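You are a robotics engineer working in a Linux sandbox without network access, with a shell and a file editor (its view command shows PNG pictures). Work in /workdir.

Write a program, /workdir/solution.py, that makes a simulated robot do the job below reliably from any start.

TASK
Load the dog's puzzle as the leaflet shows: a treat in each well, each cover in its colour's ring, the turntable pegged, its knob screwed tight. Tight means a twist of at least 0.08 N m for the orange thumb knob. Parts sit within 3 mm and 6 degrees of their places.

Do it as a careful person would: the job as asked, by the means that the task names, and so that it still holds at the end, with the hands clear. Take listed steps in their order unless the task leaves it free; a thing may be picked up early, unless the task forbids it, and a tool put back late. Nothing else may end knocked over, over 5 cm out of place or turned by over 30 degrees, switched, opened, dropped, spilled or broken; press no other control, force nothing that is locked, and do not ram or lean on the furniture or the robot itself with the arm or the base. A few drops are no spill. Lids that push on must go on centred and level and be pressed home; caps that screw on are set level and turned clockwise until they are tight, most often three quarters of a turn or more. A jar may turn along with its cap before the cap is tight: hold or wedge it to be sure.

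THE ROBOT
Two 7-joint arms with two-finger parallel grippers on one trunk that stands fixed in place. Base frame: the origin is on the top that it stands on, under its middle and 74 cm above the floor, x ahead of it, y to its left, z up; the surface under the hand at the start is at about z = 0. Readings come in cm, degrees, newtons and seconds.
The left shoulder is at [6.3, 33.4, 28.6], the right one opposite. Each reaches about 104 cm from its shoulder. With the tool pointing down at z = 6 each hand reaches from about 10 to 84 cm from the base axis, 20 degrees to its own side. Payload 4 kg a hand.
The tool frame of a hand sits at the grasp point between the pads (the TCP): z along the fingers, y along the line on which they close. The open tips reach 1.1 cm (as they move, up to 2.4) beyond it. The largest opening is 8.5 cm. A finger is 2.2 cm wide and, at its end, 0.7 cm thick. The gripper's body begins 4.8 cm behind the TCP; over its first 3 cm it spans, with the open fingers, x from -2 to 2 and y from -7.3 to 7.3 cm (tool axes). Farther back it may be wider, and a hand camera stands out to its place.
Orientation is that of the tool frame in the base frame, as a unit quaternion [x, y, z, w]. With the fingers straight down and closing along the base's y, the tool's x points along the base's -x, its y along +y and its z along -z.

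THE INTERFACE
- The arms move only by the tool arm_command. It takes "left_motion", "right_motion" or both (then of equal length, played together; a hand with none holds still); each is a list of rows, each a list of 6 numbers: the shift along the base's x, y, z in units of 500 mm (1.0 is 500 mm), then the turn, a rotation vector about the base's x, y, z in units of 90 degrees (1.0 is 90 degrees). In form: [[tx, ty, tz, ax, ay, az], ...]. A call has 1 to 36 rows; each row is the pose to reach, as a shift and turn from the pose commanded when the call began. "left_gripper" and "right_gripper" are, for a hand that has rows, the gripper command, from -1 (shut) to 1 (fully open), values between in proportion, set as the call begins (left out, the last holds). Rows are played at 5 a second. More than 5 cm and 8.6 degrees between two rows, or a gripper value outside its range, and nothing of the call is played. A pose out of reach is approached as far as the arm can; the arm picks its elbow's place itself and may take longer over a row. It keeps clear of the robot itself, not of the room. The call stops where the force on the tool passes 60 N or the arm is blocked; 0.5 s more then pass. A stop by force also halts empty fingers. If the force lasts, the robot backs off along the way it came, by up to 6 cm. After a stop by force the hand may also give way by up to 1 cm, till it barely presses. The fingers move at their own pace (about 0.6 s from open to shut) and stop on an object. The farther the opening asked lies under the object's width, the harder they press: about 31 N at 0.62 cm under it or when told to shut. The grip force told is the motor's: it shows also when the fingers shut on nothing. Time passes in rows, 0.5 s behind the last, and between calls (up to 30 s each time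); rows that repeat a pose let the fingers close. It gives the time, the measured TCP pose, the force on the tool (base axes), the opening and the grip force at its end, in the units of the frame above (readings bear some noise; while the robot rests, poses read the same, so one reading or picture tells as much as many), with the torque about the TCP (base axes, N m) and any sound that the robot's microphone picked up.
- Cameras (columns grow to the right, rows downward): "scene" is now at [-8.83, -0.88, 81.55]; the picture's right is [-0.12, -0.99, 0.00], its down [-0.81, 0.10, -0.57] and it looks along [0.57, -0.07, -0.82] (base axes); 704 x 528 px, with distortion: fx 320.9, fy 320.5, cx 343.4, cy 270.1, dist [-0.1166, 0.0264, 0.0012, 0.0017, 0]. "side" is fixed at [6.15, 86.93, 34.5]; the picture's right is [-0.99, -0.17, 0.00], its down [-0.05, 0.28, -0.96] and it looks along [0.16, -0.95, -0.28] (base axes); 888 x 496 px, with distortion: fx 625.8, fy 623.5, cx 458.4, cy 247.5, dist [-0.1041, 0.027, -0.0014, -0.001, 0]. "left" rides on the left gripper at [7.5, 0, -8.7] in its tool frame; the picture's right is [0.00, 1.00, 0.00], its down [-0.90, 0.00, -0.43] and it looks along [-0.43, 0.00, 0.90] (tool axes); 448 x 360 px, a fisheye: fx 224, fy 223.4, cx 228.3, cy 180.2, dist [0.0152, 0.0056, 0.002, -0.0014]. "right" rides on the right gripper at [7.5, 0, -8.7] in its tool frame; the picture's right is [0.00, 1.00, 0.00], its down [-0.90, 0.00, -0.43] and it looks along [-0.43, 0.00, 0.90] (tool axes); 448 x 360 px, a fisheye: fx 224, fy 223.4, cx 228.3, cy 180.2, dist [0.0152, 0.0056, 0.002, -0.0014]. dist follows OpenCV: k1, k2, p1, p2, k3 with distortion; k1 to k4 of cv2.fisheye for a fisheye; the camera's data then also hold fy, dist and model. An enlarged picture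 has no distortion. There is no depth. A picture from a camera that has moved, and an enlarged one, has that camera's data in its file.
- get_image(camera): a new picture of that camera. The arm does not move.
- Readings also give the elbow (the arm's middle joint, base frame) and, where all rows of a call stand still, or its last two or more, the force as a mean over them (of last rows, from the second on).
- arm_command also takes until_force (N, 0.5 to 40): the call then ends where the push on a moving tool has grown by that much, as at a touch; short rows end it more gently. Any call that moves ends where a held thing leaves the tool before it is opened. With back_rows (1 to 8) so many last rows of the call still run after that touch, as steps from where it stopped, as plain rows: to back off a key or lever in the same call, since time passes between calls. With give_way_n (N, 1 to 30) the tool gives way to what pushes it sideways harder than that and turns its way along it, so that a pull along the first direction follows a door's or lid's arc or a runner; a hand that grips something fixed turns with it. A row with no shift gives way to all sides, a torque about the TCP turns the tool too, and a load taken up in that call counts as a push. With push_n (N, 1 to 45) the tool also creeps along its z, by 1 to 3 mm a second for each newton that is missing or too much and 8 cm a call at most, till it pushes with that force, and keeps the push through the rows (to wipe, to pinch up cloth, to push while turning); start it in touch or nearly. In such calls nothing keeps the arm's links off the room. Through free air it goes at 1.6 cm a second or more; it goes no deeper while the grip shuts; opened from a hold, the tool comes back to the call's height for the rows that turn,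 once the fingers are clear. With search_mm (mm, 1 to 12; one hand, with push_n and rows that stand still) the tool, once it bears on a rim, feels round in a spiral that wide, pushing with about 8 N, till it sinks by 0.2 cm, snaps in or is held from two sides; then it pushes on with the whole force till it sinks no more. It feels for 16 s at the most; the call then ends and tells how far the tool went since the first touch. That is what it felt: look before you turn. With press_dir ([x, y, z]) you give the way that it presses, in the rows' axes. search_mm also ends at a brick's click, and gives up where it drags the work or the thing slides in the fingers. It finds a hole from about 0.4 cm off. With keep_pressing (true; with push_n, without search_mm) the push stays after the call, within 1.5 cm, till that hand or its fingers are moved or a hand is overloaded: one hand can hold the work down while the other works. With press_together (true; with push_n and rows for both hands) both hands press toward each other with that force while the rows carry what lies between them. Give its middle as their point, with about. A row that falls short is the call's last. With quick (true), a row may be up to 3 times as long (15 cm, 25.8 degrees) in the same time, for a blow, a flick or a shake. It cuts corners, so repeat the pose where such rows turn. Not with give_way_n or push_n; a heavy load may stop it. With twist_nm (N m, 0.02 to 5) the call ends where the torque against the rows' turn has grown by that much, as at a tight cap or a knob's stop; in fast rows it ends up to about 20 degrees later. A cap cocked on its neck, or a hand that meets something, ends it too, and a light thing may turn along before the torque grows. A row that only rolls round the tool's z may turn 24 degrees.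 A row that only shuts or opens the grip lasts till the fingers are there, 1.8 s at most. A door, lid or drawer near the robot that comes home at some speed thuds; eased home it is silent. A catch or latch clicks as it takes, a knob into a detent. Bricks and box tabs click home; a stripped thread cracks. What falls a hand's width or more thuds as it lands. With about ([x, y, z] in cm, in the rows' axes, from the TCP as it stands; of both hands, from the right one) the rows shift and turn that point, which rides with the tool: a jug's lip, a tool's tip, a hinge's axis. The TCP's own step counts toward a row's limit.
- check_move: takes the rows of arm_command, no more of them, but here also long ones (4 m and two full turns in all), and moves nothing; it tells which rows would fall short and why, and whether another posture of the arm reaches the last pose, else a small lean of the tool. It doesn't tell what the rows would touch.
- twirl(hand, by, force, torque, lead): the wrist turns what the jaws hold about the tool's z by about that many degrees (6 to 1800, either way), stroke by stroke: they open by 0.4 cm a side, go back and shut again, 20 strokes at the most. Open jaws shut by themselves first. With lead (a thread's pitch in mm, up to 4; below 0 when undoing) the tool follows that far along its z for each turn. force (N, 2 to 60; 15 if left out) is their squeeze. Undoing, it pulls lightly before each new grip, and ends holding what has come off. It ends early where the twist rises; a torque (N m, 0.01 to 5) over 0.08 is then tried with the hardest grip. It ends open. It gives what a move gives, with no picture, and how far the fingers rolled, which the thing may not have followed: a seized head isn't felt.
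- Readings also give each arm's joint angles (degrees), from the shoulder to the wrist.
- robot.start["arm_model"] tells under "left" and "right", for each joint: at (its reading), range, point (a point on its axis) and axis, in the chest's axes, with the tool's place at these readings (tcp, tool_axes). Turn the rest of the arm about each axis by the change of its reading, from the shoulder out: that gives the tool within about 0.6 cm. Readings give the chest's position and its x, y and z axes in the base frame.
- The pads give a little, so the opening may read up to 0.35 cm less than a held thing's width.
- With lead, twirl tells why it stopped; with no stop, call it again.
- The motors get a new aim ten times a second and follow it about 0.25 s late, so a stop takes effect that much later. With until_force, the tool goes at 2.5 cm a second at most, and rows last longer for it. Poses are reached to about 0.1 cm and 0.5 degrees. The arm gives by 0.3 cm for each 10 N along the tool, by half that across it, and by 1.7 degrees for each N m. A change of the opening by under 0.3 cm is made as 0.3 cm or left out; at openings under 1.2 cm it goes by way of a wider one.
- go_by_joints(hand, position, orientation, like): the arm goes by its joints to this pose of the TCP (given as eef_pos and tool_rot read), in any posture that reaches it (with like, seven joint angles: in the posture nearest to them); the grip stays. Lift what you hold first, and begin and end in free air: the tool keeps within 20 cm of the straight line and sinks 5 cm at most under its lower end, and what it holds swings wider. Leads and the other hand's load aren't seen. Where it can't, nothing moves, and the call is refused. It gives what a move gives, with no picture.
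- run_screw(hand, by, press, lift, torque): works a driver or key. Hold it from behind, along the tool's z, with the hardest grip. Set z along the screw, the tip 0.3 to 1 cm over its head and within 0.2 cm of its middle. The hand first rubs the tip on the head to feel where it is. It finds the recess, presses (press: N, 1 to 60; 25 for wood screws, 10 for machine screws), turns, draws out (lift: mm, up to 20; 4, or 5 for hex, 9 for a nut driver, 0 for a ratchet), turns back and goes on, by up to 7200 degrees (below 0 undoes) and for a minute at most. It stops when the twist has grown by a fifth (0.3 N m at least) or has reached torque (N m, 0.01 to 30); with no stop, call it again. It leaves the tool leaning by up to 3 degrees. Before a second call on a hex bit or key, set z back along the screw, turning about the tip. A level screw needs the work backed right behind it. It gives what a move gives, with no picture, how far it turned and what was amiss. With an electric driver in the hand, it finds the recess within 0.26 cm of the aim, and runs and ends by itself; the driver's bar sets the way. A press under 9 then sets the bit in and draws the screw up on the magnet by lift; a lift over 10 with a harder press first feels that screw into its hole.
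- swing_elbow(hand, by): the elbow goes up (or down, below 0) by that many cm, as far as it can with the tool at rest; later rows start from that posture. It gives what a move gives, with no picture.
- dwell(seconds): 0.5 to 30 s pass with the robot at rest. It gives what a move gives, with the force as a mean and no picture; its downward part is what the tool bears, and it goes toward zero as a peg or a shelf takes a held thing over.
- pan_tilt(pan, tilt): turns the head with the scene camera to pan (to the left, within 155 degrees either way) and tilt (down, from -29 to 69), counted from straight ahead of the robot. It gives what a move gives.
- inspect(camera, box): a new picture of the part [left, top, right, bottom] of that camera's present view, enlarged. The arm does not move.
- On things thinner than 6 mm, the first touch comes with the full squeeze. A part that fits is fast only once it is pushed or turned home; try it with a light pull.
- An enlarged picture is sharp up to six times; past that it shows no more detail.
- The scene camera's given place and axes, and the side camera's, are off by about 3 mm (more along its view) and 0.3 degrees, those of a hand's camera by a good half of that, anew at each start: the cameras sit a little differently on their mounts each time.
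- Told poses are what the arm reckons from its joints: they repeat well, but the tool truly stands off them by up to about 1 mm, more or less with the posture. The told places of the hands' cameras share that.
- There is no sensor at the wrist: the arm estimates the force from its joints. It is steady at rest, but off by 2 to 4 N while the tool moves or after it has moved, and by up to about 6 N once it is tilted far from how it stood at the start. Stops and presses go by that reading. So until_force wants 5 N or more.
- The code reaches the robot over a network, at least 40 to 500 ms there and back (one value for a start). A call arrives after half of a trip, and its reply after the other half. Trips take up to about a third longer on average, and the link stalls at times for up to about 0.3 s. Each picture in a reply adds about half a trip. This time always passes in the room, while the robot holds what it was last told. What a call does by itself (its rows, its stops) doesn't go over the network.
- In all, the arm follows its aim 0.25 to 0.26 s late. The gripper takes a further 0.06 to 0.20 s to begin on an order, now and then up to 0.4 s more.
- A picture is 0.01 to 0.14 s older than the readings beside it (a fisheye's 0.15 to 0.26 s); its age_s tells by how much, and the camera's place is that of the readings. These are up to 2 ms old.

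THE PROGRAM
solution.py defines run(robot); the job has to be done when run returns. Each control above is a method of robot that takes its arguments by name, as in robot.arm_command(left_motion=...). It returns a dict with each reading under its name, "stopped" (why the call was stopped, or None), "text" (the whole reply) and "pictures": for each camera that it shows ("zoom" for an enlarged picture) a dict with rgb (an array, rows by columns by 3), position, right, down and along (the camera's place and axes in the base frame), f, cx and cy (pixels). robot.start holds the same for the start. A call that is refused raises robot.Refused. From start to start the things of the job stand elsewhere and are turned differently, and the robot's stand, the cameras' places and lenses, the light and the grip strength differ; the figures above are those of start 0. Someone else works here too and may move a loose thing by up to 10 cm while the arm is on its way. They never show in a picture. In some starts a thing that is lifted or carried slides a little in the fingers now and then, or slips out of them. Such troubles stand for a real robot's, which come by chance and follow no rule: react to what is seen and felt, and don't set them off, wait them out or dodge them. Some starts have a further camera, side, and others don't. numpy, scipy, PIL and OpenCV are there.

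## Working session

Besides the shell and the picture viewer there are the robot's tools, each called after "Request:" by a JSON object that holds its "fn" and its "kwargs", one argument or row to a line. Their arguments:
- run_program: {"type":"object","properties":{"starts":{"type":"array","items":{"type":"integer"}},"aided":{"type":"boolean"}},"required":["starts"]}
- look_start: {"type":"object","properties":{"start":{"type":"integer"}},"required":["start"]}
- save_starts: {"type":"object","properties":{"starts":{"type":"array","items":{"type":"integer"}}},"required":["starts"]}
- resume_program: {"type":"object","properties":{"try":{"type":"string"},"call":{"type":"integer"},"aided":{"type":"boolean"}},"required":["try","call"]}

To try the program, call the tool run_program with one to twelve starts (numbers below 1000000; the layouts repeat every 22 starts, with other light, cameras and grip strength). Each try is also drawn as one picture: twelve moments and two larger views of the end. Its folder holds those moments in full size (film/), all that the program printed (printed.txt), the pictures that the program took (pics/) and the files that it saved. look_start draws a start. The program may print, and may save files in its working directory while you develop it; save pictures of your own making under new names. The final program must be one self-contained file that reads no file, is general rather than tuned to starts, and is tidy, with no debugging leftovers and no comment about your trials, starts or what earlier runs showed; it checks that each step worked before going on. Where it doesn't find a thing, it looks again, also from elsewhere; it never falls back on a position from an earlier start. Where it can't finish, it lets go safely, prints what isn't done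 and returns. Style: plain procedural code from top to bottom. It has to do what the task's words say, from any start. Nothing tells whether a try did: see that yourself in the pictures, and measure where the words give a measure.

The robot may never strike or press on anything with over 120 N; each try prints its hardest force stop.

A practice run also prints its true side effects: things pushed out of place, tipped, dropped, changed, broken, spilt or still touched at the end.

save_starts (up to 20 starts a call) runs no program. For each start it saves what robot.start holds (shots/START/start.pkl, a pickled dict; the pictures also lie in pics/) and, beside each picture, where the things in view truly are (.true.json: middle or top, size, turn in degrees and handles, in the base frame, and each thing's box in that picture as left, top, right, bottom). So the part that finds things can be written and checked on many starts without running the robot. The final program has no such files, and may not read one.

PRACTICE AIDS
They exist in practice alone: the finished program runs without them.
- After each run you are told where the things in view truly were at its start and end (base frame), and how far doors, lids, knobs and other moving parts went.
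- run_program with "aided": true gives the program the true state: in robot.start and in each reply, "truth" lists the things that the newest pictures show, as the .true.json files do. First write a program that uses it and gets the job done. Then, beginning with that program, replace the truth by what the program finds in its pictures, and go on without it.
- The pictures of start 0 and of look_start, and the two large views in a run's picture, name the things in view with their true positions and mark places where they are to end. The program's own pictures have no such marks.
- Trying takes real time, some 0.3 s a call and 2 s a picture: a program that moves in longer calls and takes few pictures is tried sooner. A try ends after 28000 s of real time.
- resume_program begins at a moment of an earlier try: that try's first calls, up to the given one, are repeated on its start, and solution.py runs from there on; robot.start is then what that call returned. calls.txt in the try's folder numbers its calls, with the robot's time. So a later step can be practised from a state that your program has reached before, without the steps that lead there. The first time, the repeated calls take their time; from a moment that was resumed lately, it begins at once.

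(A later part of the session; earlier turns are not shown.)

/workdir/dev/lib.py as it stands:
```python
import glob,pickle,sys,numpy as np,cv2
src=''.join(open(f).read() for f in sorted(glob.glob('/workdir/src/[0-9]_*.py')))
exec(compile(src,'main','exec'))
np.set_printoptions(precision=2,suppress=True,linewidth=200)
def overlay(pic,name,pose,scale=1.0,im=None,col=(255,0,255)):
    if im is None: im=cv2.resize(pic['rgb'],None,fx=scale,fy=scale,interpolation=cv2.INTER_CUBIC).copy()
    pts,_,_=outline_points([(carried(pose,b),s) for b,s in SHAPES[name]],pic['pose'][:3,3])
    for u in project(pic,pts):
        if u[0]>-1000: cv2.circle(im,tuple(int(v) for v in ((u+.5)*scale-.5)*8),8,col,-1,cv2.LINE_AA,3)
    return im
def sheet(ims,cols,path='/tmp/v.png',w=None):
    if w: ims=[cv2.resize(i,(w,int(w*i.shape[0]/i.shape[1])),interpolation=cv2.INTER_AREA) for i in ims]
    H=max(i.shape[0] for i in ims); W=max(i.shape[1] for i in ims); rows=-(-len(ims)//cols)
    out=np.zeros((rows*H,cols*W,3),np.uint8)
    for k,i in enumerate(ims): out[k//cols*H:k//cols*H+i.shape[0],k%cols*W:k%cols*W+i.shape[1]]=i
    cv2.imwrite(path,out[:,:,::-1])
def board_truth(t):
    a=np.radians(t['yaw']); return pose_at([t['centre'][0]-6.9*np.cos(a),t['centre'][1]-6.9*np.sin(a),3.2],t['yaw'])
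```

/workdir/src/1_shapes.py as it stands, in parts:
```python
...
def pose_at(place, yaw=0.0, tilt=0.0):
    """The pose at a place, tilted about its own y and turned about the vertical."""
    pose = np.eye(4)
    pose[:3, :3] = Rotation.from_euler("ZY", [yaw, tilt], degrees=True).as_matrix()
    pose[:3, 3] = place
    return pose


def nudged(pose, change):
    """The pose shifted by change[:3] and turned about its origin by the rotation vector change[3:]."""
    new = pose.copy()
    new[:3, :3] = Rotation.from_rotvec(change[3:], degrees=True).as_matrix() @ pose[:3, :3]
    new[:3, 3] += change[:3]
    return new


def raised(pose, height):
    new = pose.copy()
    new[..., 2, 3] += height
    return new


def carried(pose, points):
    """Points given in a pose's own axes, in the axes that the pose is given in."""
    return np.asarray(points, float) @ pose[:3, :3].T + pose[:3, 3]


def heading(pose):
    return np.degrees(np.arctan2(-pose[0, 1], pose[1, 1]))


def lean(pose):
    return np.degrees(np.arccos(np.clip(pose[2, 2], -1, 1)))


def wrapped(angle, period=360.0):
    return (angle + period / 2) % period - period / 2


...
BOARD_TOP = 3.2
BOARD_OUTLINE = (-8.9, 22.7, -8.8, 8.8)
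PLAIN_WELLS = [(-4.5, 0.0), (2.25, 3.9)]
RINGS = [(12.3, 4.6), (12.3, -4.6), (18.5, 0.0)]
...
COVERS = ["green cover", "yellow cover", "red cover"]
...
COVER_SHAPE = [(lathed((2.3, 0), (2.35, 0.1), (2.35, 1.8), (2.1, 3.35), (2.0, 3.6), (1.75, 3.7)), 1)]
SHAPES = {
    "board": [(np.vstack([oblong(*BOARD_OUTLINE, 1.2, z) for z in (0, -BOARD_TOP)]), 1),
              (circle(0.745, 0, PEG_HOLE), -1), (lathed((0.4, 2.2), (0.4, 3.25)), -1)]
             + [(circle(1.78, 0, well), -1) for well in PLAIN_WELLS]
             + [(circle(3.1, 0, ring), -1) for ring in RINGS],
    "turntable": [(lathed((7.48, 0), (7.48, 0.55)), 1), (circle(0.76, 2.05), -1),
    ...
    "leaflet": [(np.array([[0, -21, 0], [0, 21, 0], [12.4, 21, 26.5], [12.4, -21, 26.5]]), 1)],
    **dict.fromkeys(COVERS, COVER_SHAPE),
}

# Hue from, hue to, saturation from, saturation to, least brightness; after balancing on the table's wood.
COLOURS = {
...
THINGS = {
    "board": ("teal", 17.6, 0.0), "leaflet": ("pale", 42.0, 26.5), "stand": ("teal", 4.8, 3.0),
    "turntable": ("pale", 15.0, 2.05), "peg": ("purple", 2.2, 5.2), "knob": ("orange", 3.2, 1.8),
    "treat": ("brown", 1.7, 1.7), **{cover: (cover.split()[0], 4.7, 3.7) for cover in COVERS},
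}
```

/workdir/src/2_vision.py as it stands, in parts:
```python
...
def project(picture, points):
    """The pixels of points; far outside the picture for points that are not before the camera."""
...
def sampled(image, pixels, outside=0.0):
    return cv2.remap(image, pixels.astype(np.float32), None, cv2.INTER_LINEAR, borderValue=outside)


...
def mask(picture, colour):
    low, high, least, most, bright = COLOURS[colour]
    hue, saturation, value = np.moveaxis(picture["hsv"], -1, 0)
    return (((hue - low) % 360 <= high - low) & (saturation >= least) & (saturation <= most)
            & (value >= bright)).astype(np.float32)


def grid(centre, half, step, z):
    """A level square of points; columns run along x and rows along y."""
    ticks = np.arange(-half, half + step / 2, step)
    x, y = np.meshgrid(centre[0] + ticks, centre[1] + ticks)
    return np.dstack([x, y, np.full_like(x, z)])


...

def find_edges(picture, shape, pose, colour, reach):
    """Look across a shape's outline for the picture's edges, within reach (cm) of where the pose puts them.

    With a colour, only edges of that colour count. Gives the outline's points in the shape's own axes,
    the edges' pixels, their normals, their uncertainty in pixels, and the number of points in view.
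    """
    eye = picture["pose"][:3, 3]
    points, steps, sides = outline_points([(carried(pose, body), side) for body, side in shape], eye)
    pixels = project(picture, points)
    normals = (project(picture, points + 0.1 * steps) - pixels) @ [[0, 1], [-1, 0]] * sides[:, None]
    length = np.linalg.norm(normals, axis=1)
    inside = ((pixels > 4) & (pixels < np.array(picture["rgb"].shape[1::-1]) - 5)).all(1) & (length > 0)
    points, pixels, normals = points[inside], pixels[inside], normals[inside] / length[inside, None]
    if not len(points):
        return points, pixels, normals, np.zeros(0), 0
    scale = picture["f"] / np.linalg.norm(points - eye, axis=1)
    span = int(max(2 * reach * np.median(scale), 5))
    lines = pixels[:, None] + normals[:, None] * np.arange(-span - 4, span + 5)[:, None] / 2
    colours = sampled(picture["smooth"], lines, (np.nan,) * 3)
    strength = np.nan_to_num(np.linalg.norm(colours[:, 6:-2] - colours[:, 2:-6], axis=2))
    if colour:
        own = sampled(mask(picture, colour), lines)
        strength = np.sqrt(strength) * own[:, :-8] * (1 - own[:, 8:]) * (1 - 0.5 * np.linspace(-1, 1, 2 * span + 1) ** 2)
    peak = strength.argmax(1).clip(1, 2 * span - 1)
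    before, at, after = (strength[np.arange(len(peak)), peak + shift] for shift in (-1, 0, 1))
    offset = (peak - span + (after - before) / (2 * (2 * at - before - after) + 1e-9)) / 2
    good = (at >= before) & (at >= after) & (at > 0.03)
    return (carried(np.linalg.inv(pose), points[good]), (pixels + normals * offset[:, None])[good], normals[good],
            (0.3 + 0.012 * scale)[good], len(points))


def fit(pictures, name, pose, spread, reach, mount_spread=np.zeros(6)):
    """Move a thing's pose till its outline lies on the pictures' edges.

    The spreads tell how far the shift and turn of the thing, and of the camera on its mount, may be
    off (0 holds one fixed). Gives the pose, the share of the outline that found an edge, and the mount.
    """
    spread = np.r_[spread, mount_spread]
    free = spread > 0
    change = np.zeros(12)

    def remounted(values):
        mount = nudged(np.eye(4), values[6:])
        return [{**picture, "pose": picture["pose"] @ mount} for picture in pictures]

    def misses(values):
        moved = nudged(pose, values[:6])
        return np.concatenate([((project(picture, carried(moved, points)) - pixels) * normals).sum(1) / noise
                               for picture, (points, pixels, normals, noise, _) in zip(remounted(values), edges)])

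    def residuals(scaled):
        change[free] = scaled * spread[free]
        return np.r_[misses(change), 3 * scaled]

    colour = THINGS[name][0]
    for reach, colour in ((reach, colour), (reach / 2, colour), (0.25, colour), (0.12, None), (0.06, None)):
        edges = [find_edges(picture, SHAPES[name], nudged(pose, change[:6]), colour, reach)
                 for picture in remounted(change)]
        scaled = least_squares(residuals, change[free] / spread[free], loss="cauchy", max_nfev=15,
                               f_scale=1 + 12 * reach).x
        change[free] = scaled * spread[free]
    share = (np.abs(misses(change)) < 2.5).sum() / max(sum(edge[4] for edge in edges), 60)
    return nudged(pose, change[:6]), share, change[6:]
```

View /tmp/v.png

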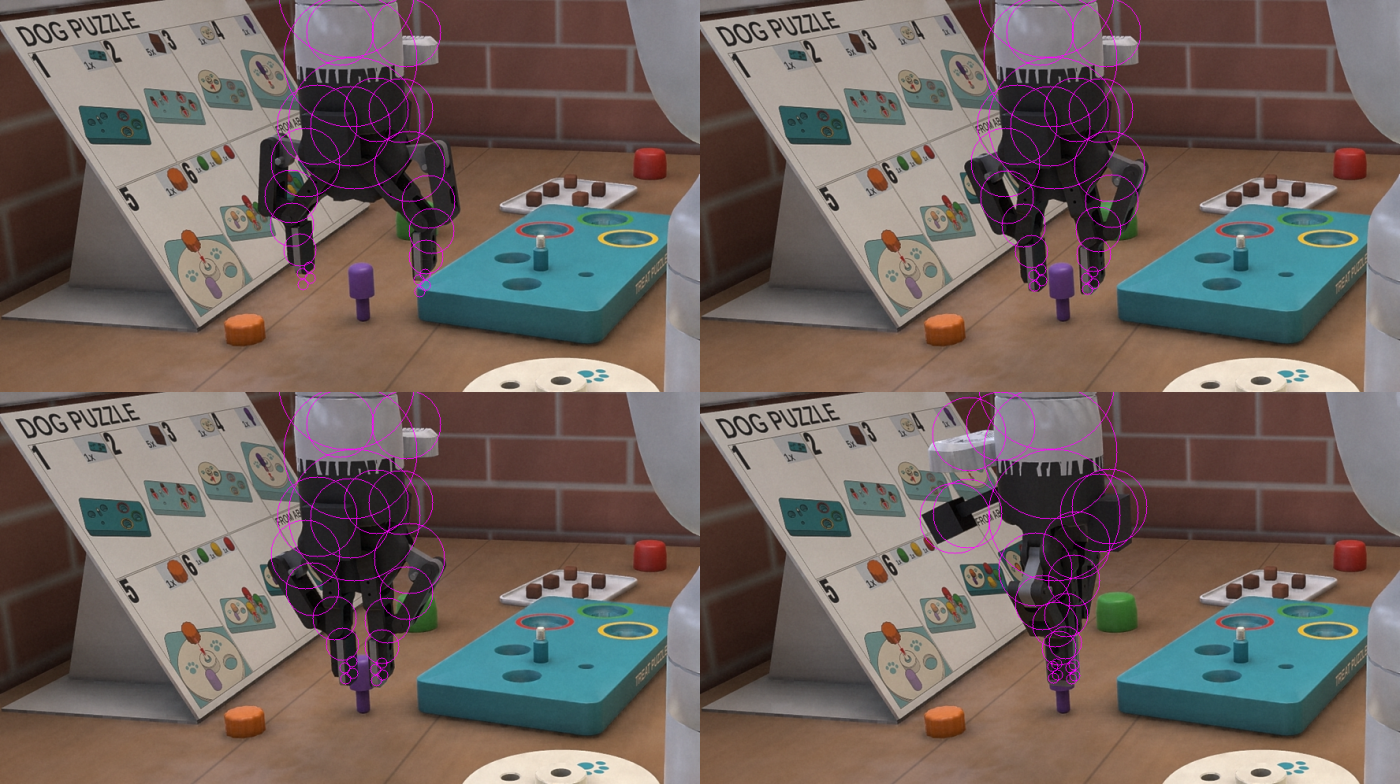

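```bash
cd /workdir && python3 - <<'E'
s=open('src/2_vision.py').read()
i=s.index('def fit(')
s=s[:i]+'''def fit(pictures, name, pose, spread, reach, mount_spread=np.zeros(6)):
    """Move a thing's pose till its outline lies on the pictures' edges, which lie within reach (cm).

    The spreads tell how far the shift and turn of the thing, and of the camera on its mount, may be
    off (0 holds one fixed). Gives the pose, the share of the outline that found an edge, and the mount.
    """
    spread = np.r_[spread, mount_spread]
    free = spread > 0
    change = np.zeros(12)

    def remounted():
        mount = nudged(np.eye(4), change[6:])
        return [{**picture, "pose": picture["pose"] @ mount} for picture in pictures]

    def misses():
        moved = nudged(pose, change[:6])
        return np.concatenate([((project(picture, carried(moved, points)) - pixels) * normals).sum(1) / noise
                               for picture, (points, pixels, normals, noise, _) in zip(remounted(), edges)])

    def residuals(scaled):
        change[free] = scaled * spread[free]
        miss = misses()
        return np.r_[np.sign(miss) * slack * np.sqrt(np.log1p((miss / slack) ** 2)), 3 * scaled]

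    for reach in (reach, reach / 2, min(reach / 2, 0.25), 0.12, 0.06):
        edges = [find_edges(picture, name, nudged(pose, change[:6]), reach) for picture in remounted()]
        slack = 1 + 12 * reach
        change[free] = least_squares(residuals, change[free] / spread[free], max_nfev=15).x * spread[free]
    share = (np.abs(misses()) < 2.5).sum() / max(sum(edge[4] for edge in edges), 50)
    return nudged(pose, change[:6]), share, change[6:]
'''
s=s.replace("def find_edges(picture, shape, pose, colour, reach):","def find_edges(picture, name, pose, reach):")
s=s.replace('''    """Look across a shape's outline for the picture's edges, within reach (cm) of where the pose puts them.

    With a colour, only edges of that colour count. Gives the outline's points in the shape's own axes,
''','''    """Look across a thing's outline for the picture's edges, within reach (cm) of where the pose puts them.

    With a long reach only edges of its colour count. Gives the outline's points in the thing's own axes,
''')
s=s.replace("for body, side in shape], eye)","for body, side in SHAPES[name]], eye)")
s=s.replace('''    if colour:
        own = sampled(mask(picture, colour), lines)
        strength = np.sqrt(strength) * own[:, :-8] * (1 - own[:, 8:]) * (1 - 0.5 * np.linspace(-1, 1, 2 * span + 1) ** 2)
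''','''    if reach > 0.2:
        own = sampled(mask(picture, THINGS[name][0]), lines)
        nearness = 1 - 0.5 * np.linspace(-1, 1, 2 * span + 1) ** 2
        strength = np.sqrt(strength) * own[:, :-8] * (1 - own[:, 8:]) * nearness
''')
s=s.replace("(0.3 + 0.012 * scale)[good]","(0.3 + ROUGHNESS.get(name, 0.012) * scale)[good]")
open('src/2_vision.py','w').write(s)
s=open('src/1_shapes.py').read()
s=s.replace('''    **dict.fromkeys(COVERS, COVER_SHAPE),
}
''','''    **dict.fromkeys(COVERS, COVER_SHAPE),
}
ROUGHNESS = {"knob": 0.025, "treat": 0.02, "leaflet": 0.15}
''')
s+='''
# How far up its axis a part is gripped, and how wide it is there.
BITES = {"treat": (1.55, 1.7), "turntable": (1.55, 3.8), "peg": (3.8, 2.2), "knob": (1.5, 3.2),
         **dict.fromkeys(COVERS, (1.8, 4.7))}

READINGS = {}   # the robot's latest readings
GAINS = {}      # camera: colour gains
MOUNTS = {}     # hand: how far its camera sits off its told place
FIXTURES = {}   # the poses of the board, the leaflet and the corner of the walls; the table's size
LOOSE = {}      # name: poses of the things that lie about
PLACED = []     # (name, pose on the board) of the parts that are in place
'''
open('src/1_shapes.py','w').write(s)
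E
cat > src/3_plan.py <<'E'


# ---------------------------------------------------------------- reach and room

SIDES = {"left": 1, "right": -1}
SHOULDER = np.array([6.0, 33.0, 28.58])
UPPER_ARM, FOREARM, WRIST = 42.1, 31.45, 30.95
TOOL = np.diag([1.0, -1.0, -1.0])   # the robot's tool axes in a hand's axes
CARRY_HEIGHT = 9.5                  # of a carried part's foot: above all that stands on the board


def hand_pose(hand):
    pose = pose_at(READINGS[hand + "_eef_pos"])
    pose[:3, :3] = Rotation.from_quat(READINGS[hand + "_tool_rot"]).as_matrix() @ TOOL
    return pose


def parking_pose(hand):
    return pose_at((32, 35 * SIDES[hand], 62), 0, -30)


def joints_for(hand, poses):
    """The joint angles that reach each of the poses with the elbow straight up."""
    side = SIDES[hand]
    wrist = poses[:, :3, 3] + WRIST * poses[:, :3, 2] - SHOULDER * (1, side, 1)
    span = np.linalg.norm(wrist, axis=1)
    swing = np.arctan2(wrist[:, 1], wrist[:, 0])
    bend = np.arccos(np.clip((span ** 2 - UPPER_ARM ** 2 - FOREARM ** 2) / (2 * UPPER_ARM * FOREARM), -1, 1))
    dip = np.arccos(wrist[:, 2] / span) - np.arctan2(FOREARM * np.sin(bend), UPPER_ARM + FOREARM * np.cos(bend))
    forearm = Rotation.from_euler("ZY", np.c_[swing, dip + bend])
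    twist, nod, roll = (forearm.inv() * Rotation.from_matrix(poses[:, :3, :3] @ TOOL)).as_euler("ZYZ").T
    return wrapped(np.degrees(np.c_[-side * swing, dip, 0 * dip, bend, side * twist, nod, side * roll + np.pi]))


def poses_for(hand, joints):
    """The hand's poses for rows of joint angles with the elbow straight up."""
    side = SIDES[hand]
    swing, dip, _, bend, twist, nod, roll = np.radians(joints).T
    upper = Rotation.from_euler("ZY", np.c_[-side * swing, dip])
    forearm = Rotation.from_euler("ZY", np.c_[-side * swing, dip + bend])
    tool = forearm * Rotation.from_euler("ZYZ", np.c_[side * twist, nod, side * roll + np.pi])
    poses = np.tile(np.eye(4), (len(joints), 1, 1))
    poses[:, :3, :3] = tool.as_matrix() @ TOOL
    poses[:, :3, 3] = (SHOULDER * (1, side, 1) + upper.apply((0, 0, UPPER_ARM)) + forearm.apply((0, 0, FOREARM))
                       + tool.apply((0, 0, WRIST)))
    return poses


def finger_length(opening):
    return 2.4 - 1.3 * (opening / 8.5) ** 3


def hand_balls(opening):
    """Balls (x, y, z, radius) that fill the fingers, the gripper, its camera and the wrist."""
    half, tip = opening / 2, -finger_length(opening)
    balls = [(x, half + 0.35, tip + 0.35, 0.35) for x in (-0.75, 0.75)]
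    balls += [(x, half + 0.7, tip + 1.2, 0.65) for x in (-0.45, 0.45)]
    balls += [(0, half + 0.7, tip + 3, 1.2), (0, half + 1.3, tip + 5, 1.7), (0, half / 2 + 3.6, 4.8, 2.0),
              (0, 4.2, 7.2, 2.4), (7.2, 1.0, 10.2, 2.6), (-3.8, 1.2, 11.0, 2.8), (4.2, 4.2, 15.5, 3.0)]
    balls += [(x, -y, z, radius) for x, y, z, radius in balls]
    return np.array(balls + [(0, 0, z, 4.8) for z in (10.5, 15, 20, 25, 31)])


def middle(name, pose):
    return carried(pose, (0, 0, THINGS[name][2] / 2))


def pillars(besides):
    """Upright cylinders (x, y, radius, top) round the robot's columns and the parts, but for the part at besides."""
    board = FIXTURES["board"]
    result = [(6, 33, 6.5, 70), (6, -33, 6.5, 70), (0, 0, 7.5, 17), (-2, 0, 5, 90), (*board[:2, 3], 0.7, 6.5)]
    things = [(name, pose) for name in LOOSE for pose in LOOSE[name]] + [(name, board @ pose) for name, pose in PLACED]
    for name, pose in things:
        _, width, height = THINGS[name]
        x, y, z = middle(name, pose)
        if pose is besides:
            continue
        if name == "turntable":
            result += [(x, y, width / 2, pose[2, 3] + 0.55), (x, y, 1.9, z + height / 2)]
        elif lean(pose) > 45:
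            result.append((x, y, np.hypot(width, height) / 2, z + width / 2))
        else:
            result.append((x, y, width * (0.7 if name == "treat" else 0.5), z + height / 2))
    return result


def beyond(*gaps):
    """The distance to a body from the distances to its faces, which stand square to each other."""
    return np.sqrt(sum(np.maximum(gap, 0) ** 2 for gap in gaps)) + np.minimum(np.max(gaps, axis=0), 0)


def leaflet_gap(points):
    if "leaflet" not in FIXTURES:
        return np.full(points.shape[:-1], np.inf)
    x, y, z = np.moveaxis(carried(np.linalg.inv(FIXTURES["leaflet"]), points), -1, 0)
    return beyond(np.max([0.424 * z - 0.906 * x, z - 26.5, x - 19.5], axis=0), np.abs(y) - 21)


def room_at(points, besides=None):
    """How far points are from the walls, the leaflet, the board, the robot's columns and the parts."""
    x0, x1, y0, y1 = BOARD_OUTLINE
    x, y, z = np.moveaxis(carried(np.linalg.inv(FIXTURES["board"]), points), -1, 0)
    room = np.minimum(beyond(np.maximum(x0 - x, x - x1), np.maximum(y0 - y, y - y1), z), leaflet_gap(points))
    x, y, z = np.moveaxis(carried(np.linalg.inv(FIXTURES["corner"]), points), -1, 0)
    room = np.minimum(room, np.minimum(-x, y))
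    for x, y, radius, top in pillars(besides):
        aside = np.hypot(points[..., 0] - x, points[..., 1] - y) - radius
        room = np.minimum(room, beyond(aside, points[..., 2] - top))
    return room


def crowding(poses, balls, besides=None):
    """A cost for each pose that grows as the balls come near to things; infinite where they would touch."""
    points = np.einsum("nij,bj->nbi", poses[:, :3, :3], balls[:, :3]) + poses[:, None, :3, 3]
    ease = (np.minimum(room_at(points, besides), points[..., 2]) - balls[:, 3]) / (0.15 + 0.7 * balls[:, 3])
    return np.where(ease.min(1) > 0.2, (np.maximum(1.3 - ease, 0) ** 2).sum(1), np.inf)


def strain(hand, poses):
    """A cost for each pose that grows toward the joints' limits; infinite where they are too near."""
    low, high = np.array([[-130, -50, -9, 15, -100, 8, -163], [130, 100, 9, 143, 100, 113, 163]])
    joints = joints_for(hand, poses)
    spare = np.minimum(joints - low, high - joints)
    cost = (np.maximum(1 - spare / (20, 10, 1, 10, 40, 10, 60), 0) ** 2).sum(1)
    return np.where(spare.min(1) > 0, 2 * cost, np.inf)


def effort(hand, poses, opening, lift, besides=None):
    """The cost of going straight down by lift to each of the poses."""
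    cost = strain(hand, poses) + strain(hand, raised(poses, lift)) + 10 * (1 - poses[:, 2, 2])
    able = np.isfinite(cost)
    for height in (0, lift / 2, lift):
        cost[able] += crowding(raised(poses[able], height), hand_balls(opening), besides)
    return cost


def grip_poses(name, pose):
    """The hand poses in which a part can be gripped."""
    if lean(pose) > 45:
        along = np.degrees(np.arctan2(pose[1, 2], pose[0, 2]))
        angles = [(along + turn, sign * tilt) for turn, sign in ((0, 1), (180, -1)) for tilt in range(0, 61, 10)]
    else:
        yaws = heading(pose) + np.arange(0, 360, 90) if name == "treat" else np.arange(0, 360, 15)
        angles = [(yaw, tilt) for yaw in yaws for tilt in range(-40, 41, 8)]
    bite = carried(pose, (0, 0, BITES[name][0]))
    return np.array([pose_at(bite + (0, 0, 0.7 * abs(np.sin(np.radians(tilt)))), yaw, tilt) @ pose_at((0, 0, 1.6))
                     for yaw, tilt in angles])


def viewing_poses(name, places):
    """Where the hand looks at the board before it sets a part down; the turntable must not hide it."""
    back = places[:, :3, 0] * (1, 1, 0)
    views = places.copy()
    views[:, :3, 3] -= back / np.linalg.norm(back, axis=1, keepdims=True) * (9 if name == "turntable" else 0)
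    return views


def placings(hand, name, held, goal, besides=None):
    """For each pose of a part in the hand: the hand poses that bring it to the goal, and their costs."""
    on_board = goal[2, 3] > 0.5
    spins = [0] if name == "turntable" and on_board else range(0, 360, 15)
    goals = np.array([goal @ pose_at((0, 0, 0), spin) for spin in spins])
    places = (goals[None] @ np.linalg.inv(held)[:, None]).reshape(-1, 4, 4)
    lift = CARRY_HEIGHT - goal[2, 3]
    if name == "treat":
        places[:, 2, 3] = np.maximum(places[:, 2, 3], BOARD_TOP * on_board + 0.25 + finger_drop(places))
    cost = effort(hand, places, BITES[name][1] + 0.8, lift, besides)
    if name == "turntable":
        cost += effort(hand, raised(viewing_poses(name, places), lift), BITES[name][1], 0, besides) / 3
    if name == "knob" and on_board:
        roll = joints_for(hand, places)[:, 6] * SIDES[hand]
        cost += np.where(places[:, 2, 2] > 0.9, ((roll + 80) / 40) ** 2, np.inf) + 1e3 * (1 - places[:, 2, 2])
    return places.reshape(len(held), -1, 4, 4), cost.reshape(len(held), -1)


def finger_drop(poses):
    """How far the shut fingers reach below the TCP."""
    return 2.4 * poses[..., 2, 2] + 1.1 * np.abs(poses[..., 2, 0])


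def plan_move(name, pose, goal):
    """The cheapest way to take a part to a goal: (cost, hand, grip pose)."""
    best = (np.inf, None, None)
    grips = grip_poses(name, pose)
    for hand in SIDES:
        cost = effort(hand, grips, BITES[name][1] + 1.6, CARRY_HEIGHT - pose[2, 3], pose)
        able = np.argsort(cost)[:min(np.isfinite(cost).sum(), 120)]
        if len(able):
            places, further = placings(hand, name, np.linalg.inv(grips[able]) @ pose, goal, pose)
            rolls = joints_for(hand, places.reshape(-1, 4, 4))[:, 6].reshape(further.shape)
            further += np.abs(rolls - joints_for(hand, grips[able])[:, 6:]) / 200
            total = cost[able] + further.min(1) + 0.5 * is_parked(hand)
            total += np.abs(joints_for(hand, grips[able])[:, 6] - READINGS[hand + "_joint angles"][6]) / 200
            if total.min() < best[0]:
                best = (total.min(), hand, grips[able[total.argmin()]])
    return best


def is_parked(hand):
    return np.linalg.norm(hand_pose(hand)[:3, 3] - parking_pose(hand)[:3, 3]) < 3


def plan_relay(name, pose, goal):
    """A free spot on the table from which a part can be taken on to its goal: (cost, spot)."""
    spots = grid((32, 0), 30, 3, 1.0).reshape(-1, 3)
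    spots = spots[room_at(spots, pose) > THINGS[name][1] / 2 + 3]
    ease = np.minimum(room_at(spots, pose), 9) - np.hypot(spots[:, 0] - 36, spots[:, 1]) / 5
    best = (np.inf, None)
    for x, y, _ in spots[np.argsort(-ease)[:24:4]]:
        spot = pose_at((x, y, 0), heading(pose))
        cost = plan_move(name, pose, spot)[0] + plan_move(name, spot, goal)[0]
        if cost < best[0]:
            best = (cost, spot)
    return best


def plan_way(hand, goal, balls):
    """Poses to pass by the joints on the way to a goal: as low as is clear of everything."""
    ends = joints_for(hand, np.array([hand_pose(hand), goal]))
    best = (np.inf, [])
    for rise in (0, 6, 12, 20, 30):
        above = ends + rise * np.array([0, -1, 0, 0, 0, 1, 0]) * (ends[:, 1:2] > 0)
        joints = np.vstack([np.linspace(a, b, 30) for a, b in ((ends[0], above[0]), above, (above[1], ends[1]))])
        poses = poses_for(hand, joints)
        points = np.einsum("nij,bj->nbi", poses[:, :3, :3], balls[:, :3]) + poses[:, None, :3, 3]
        room = (room_at(points) - balls[:, 3]).min(1)
        lack = max(min(2.0, room[0] - 0.3, room[-1] - 0.3) - room.min(), 0) + rise / 100
        if lack < best[0]:
            best = (lack, list(poses_for(hand, above)) if rise else [])
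    return best[1] + [goal]
E
cat > /tmp/t4.py <<'E'
exec(open('/workdir/dev/lib.py').read())
import json,time
NM={'red puzzle cover':'red cover','yellow puzzle cover':'yellow cover','green puzzle cover':'green cover','puzzle turntable':'turntable','locking peg':'peg','orange thumb knob':'knob','peg stand':'stand','dog treat':'treat'}
def setup(s):
    T={}
    for f in glob.glob('/workdir/shots/%d/pics/*.true.json'%s)+glob.glob('/workdir/shots/%d/pics/*.true.json'%(s+22)):
        for t in json.load(open(f))['things']: T.setdefault((t['name'],round(t['centre'][0]/3) if t['name']=='dog treat' else 0,round(t['centre'][1]/3) if t['name']=='dog treat' else 0),t)
    LOOSE.clear(); PLACED.clear(); FIXTURES.clear(); sy=None
    for t in T.values():
        P=pose_at([*t['centre'][:2],t['foot_top_z'][0]],t['yaw'])
        if t['name'] in NM: LOOSE.setdefault(NM[t['name']],[]).append(P)
        if t['name']=='puzzle board': FIXTURES['board']=board_truth(t)
        if t['name']=='leaflet': FIXTURES['leaflet']=pose_at([*t['centre'][:2],0],t['yaw']+90)@pose_at([-9.65,0,0])
        if t['name']=='peg stand': sy=t['centre'][1]
    FIXTURES['corner']=pose_at([75,(sy or 28)-108,0])
    for h in SIDES:
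        p=parking_pose(h); READINGS.update({h+'_eef_pos':p[:3,3],h+'_tool_rot':Rotation.from_matrix(p[:3,:3]@TOOL).as_quat(),h+'_joint angles':joints_for(h,p[None])[0]})
if __name__=='__main__':
  for s in range(22):
    setup(s); B=FIXTURES['board']; out=[]; t0=time.time()
    steps=[('treat',(*w,1.0)) for w in PLAIN_WELLS+RINGS]+[('turntable',(0,0,3.2)),('peg',(0,-4.5,1.35)),('knob',(0,0,6.2)),('green cover',(18.5,0,2.5)),('yellow cover',(12.3,-4.6,2.5)),('red cover',(12.3,4.6,2.5))]
    for name,g in steps:
        loc=pose_at(np.array(g)-[0,0,3.2]); goal=B@loc
        if not LOOSE.get(name): out.append('?'); continue
        pose=LOOSE[name][0]; c,h,grip=plan_move(name,pose,goal)
        o='%s%.0f/%.0f'%(h[0].upper(),lean(grip),c) if h else 'none'
        if c>15: cr,sp=plan_relay(name,pose,goal); o+='>%.0f'%cr
        out.append(name[:2]+':'+o); LOOSE[name].pop(0); PLACED.append((name,loc))
    print(s,' '.join(out),'%.1fs'%(time.time()-t0))
  q=joints_for('left',parking_pose('left')[None]); print(q,abs(poses_for('left',q)[0]-parking_pose('left')).max()); P=pose_at([30,-10,5],50,20); q=joints_for('right',P[None]); print(q,abs(poses_for('right',q)[0]-P).max())
E
python3 /tmp/t4.py 2>&1 | tail -30
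```

```text
0 tr:R8/1 tr:R8/1 tr:R8/1 tr:R16/2 tr:R16/2 tu:R8/1 pe:L0/1 kn:R0/1 gr:L0/1 ye:L8/1 re:R8/1 1.5s
1 tr:L8/1 tr:R8/1 tr:R8/1 tr:R8/1 tr:R8/2 tu:L8/1 pe:L0/1 kn:L0/1 gr:R16/2 ye:L8/1 re:R8/1 0.9s
2 tr:R8/1 tr:L8/1 tr:L8/1 tr:R8/1 tr:L8/1 tu:L16/2 pe:L16/1 kn:R0/1 gr:L0/1 ye:R0/1 re:R0/1 1.5s
3 tr:L8/1 tr:L8/1 tr:L8/1 tr:L8/1 tr:L8/1 tu:R8/2 pe:L0/1 kn:R0/1 gr:L8/1 ye:R0/1 re:L24/3 1.6s
4 tr:L8/1 tr:L8/1 tr:L8/1 tr:L8/1 tr:L8/2 tu:R0/1 pe:L0/1 kn:L0/1 gr:R0/1 ye:R0/1 re:L0/1 1.5s
5 tr:L8/1 tr:L8/1 tr:R8/1 tr:L8/1 tr:R16/2 tu:R8/2 pe:L8/1 kn:R0/1 gr:R0/1 ye:L0/1 re:R0/1 1.5s
6 tr:R8/1 tr:R8/1 tr:R8/1 tr:L16/2 tr:R16/2 tu:R0/1 pe:R0/1 kn:L0/1 gr:R8/1 ye:L0/1 re:R0/1 1.4s
7 tr:L8/1 tr:L8/1 tr:L8/1 tr:L8/1 tr:L8/1 tu:R0/1 pe:L0/1 kn:L0/4 gr:L8/1 ye:L8/1 re:L0/1 1.6s
8 tr:L8/1 tr:L8/1 tr:L8/1 tr:L16/2 tr:L8/1 tu:R0/1 pe:L8/1 kn:L0/1 gr:L0/1 ye:L16/2 re:R0/1 1.6s
9 tr:L8/2 tr:L8/1 tr:L16/2 tr:L8/1 tr:R24/4 tu:R8/2 pe:R16/3 kn:R0/1 gr:L0/1 ye:L0/1 re:R0/1 1.4s
10 tr:L8/1 tr:R8/1 tr:R8/1 tr:L8/1 tr:R16/2 tu:R0/1 pe:L0/1 kn:R0/1 gr:L16/1 ye:L0/1 re:R32/4 1.3s
11 tr:L8/1 tr:R8/1 tr:L8/1 tr:L8/1 tr:L8/1 tu:L8/2 pe:L0/1 kn:L0/1 gr:R0/1 ye:R0/1 re:L0/1 1.5s
12 tr:L8/1 tr:L8/1 tr:R16/2 tr:L8/1 tr:L8/1 tu:R0/1 pe:L0/1 kn:L0/1 gr:R0/1 ye:L0/1 re:R0/1 1.5s
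13 tr:R8/1 tr:R8/1 tr:R8/1 tr:L16/2 tr:R16/2 tu:R0/1 pe:R0/1 kn:R0/1 gr:R32/4 ye:L0/1 re:R0/1 1.3s
14 tr:L8/1 tr:R8/1 tr:R8/1 tr:L8/1 tr:L16/2 tu:R8/1 pe:R0/1 kn:R0/1 gr:L0/1 ye:L0/1 re:R0/1 1.5s
15 tr:L8/1 tr:L8/1 tr:L8/1 tr:L8/1 tr:L8/2 tu:R8/2 pe:L0/1 kn:L0/1 gr:R0/1 ye:R0/1 re:L0/1 1.5s
16 tr:R8/1 tr:L8/1 tr:L8/1 tr:R8/1 tr:L8/1 tu:R0/1 pe:L16/2 kn:R0/1 gr:L32/4 ye:L0/1 re:L0/1 1.4s
17 tr:L8/1 tr:L8/1 tr:L8/1 tr:L8/1 tr:L16/2 tu:R8/2 pe:L0/1 kn:L0/1 gr:R0/1 ye:L0/1 re:R0/1 1.4s
18 tr:L8/1 tr:L8/1 tr:R8/1 tr:R8/1 tr:R8/1 tu:L24/3 pe:R24/3 kn:L0/1 gr:R0/1 ye:R8/1 re:R0/1 1.3s
19 tr:R8/1 tr:L8/1 tr:L8/1 tr:L8/1 tr:L8/1 tu:R0/2 pe:L16/1 kn:L0/1 gr:R0/1 ye:L0/1 re:R0/1 1.4s
20 tr:L8/1 tr:L8/1 tr:L8/1 tr:L8/2 tr:L8/2 tu:L8/1 pe:L0/1 kn:R0/1 gr:R0/1 ye:L0/1 re:R8/1 1.5s
21 tr:L16/2 tr:R8/1 tr:R8/1 tr:R16/2 tr:R8/1 tu:L16/2 pe:L0/1 kn:L0/1 gr:R0/1 ye:R16/2 re:R0/1 1.2s
[[-10.76 -18.44   0.    68.28  -5.45 100.56   8.34]] 2.842170943040401e-14
[[ 45.28  40.13   0.   107.91   2.05  51.91   3.17]] 1.7763568394002505e-14
```

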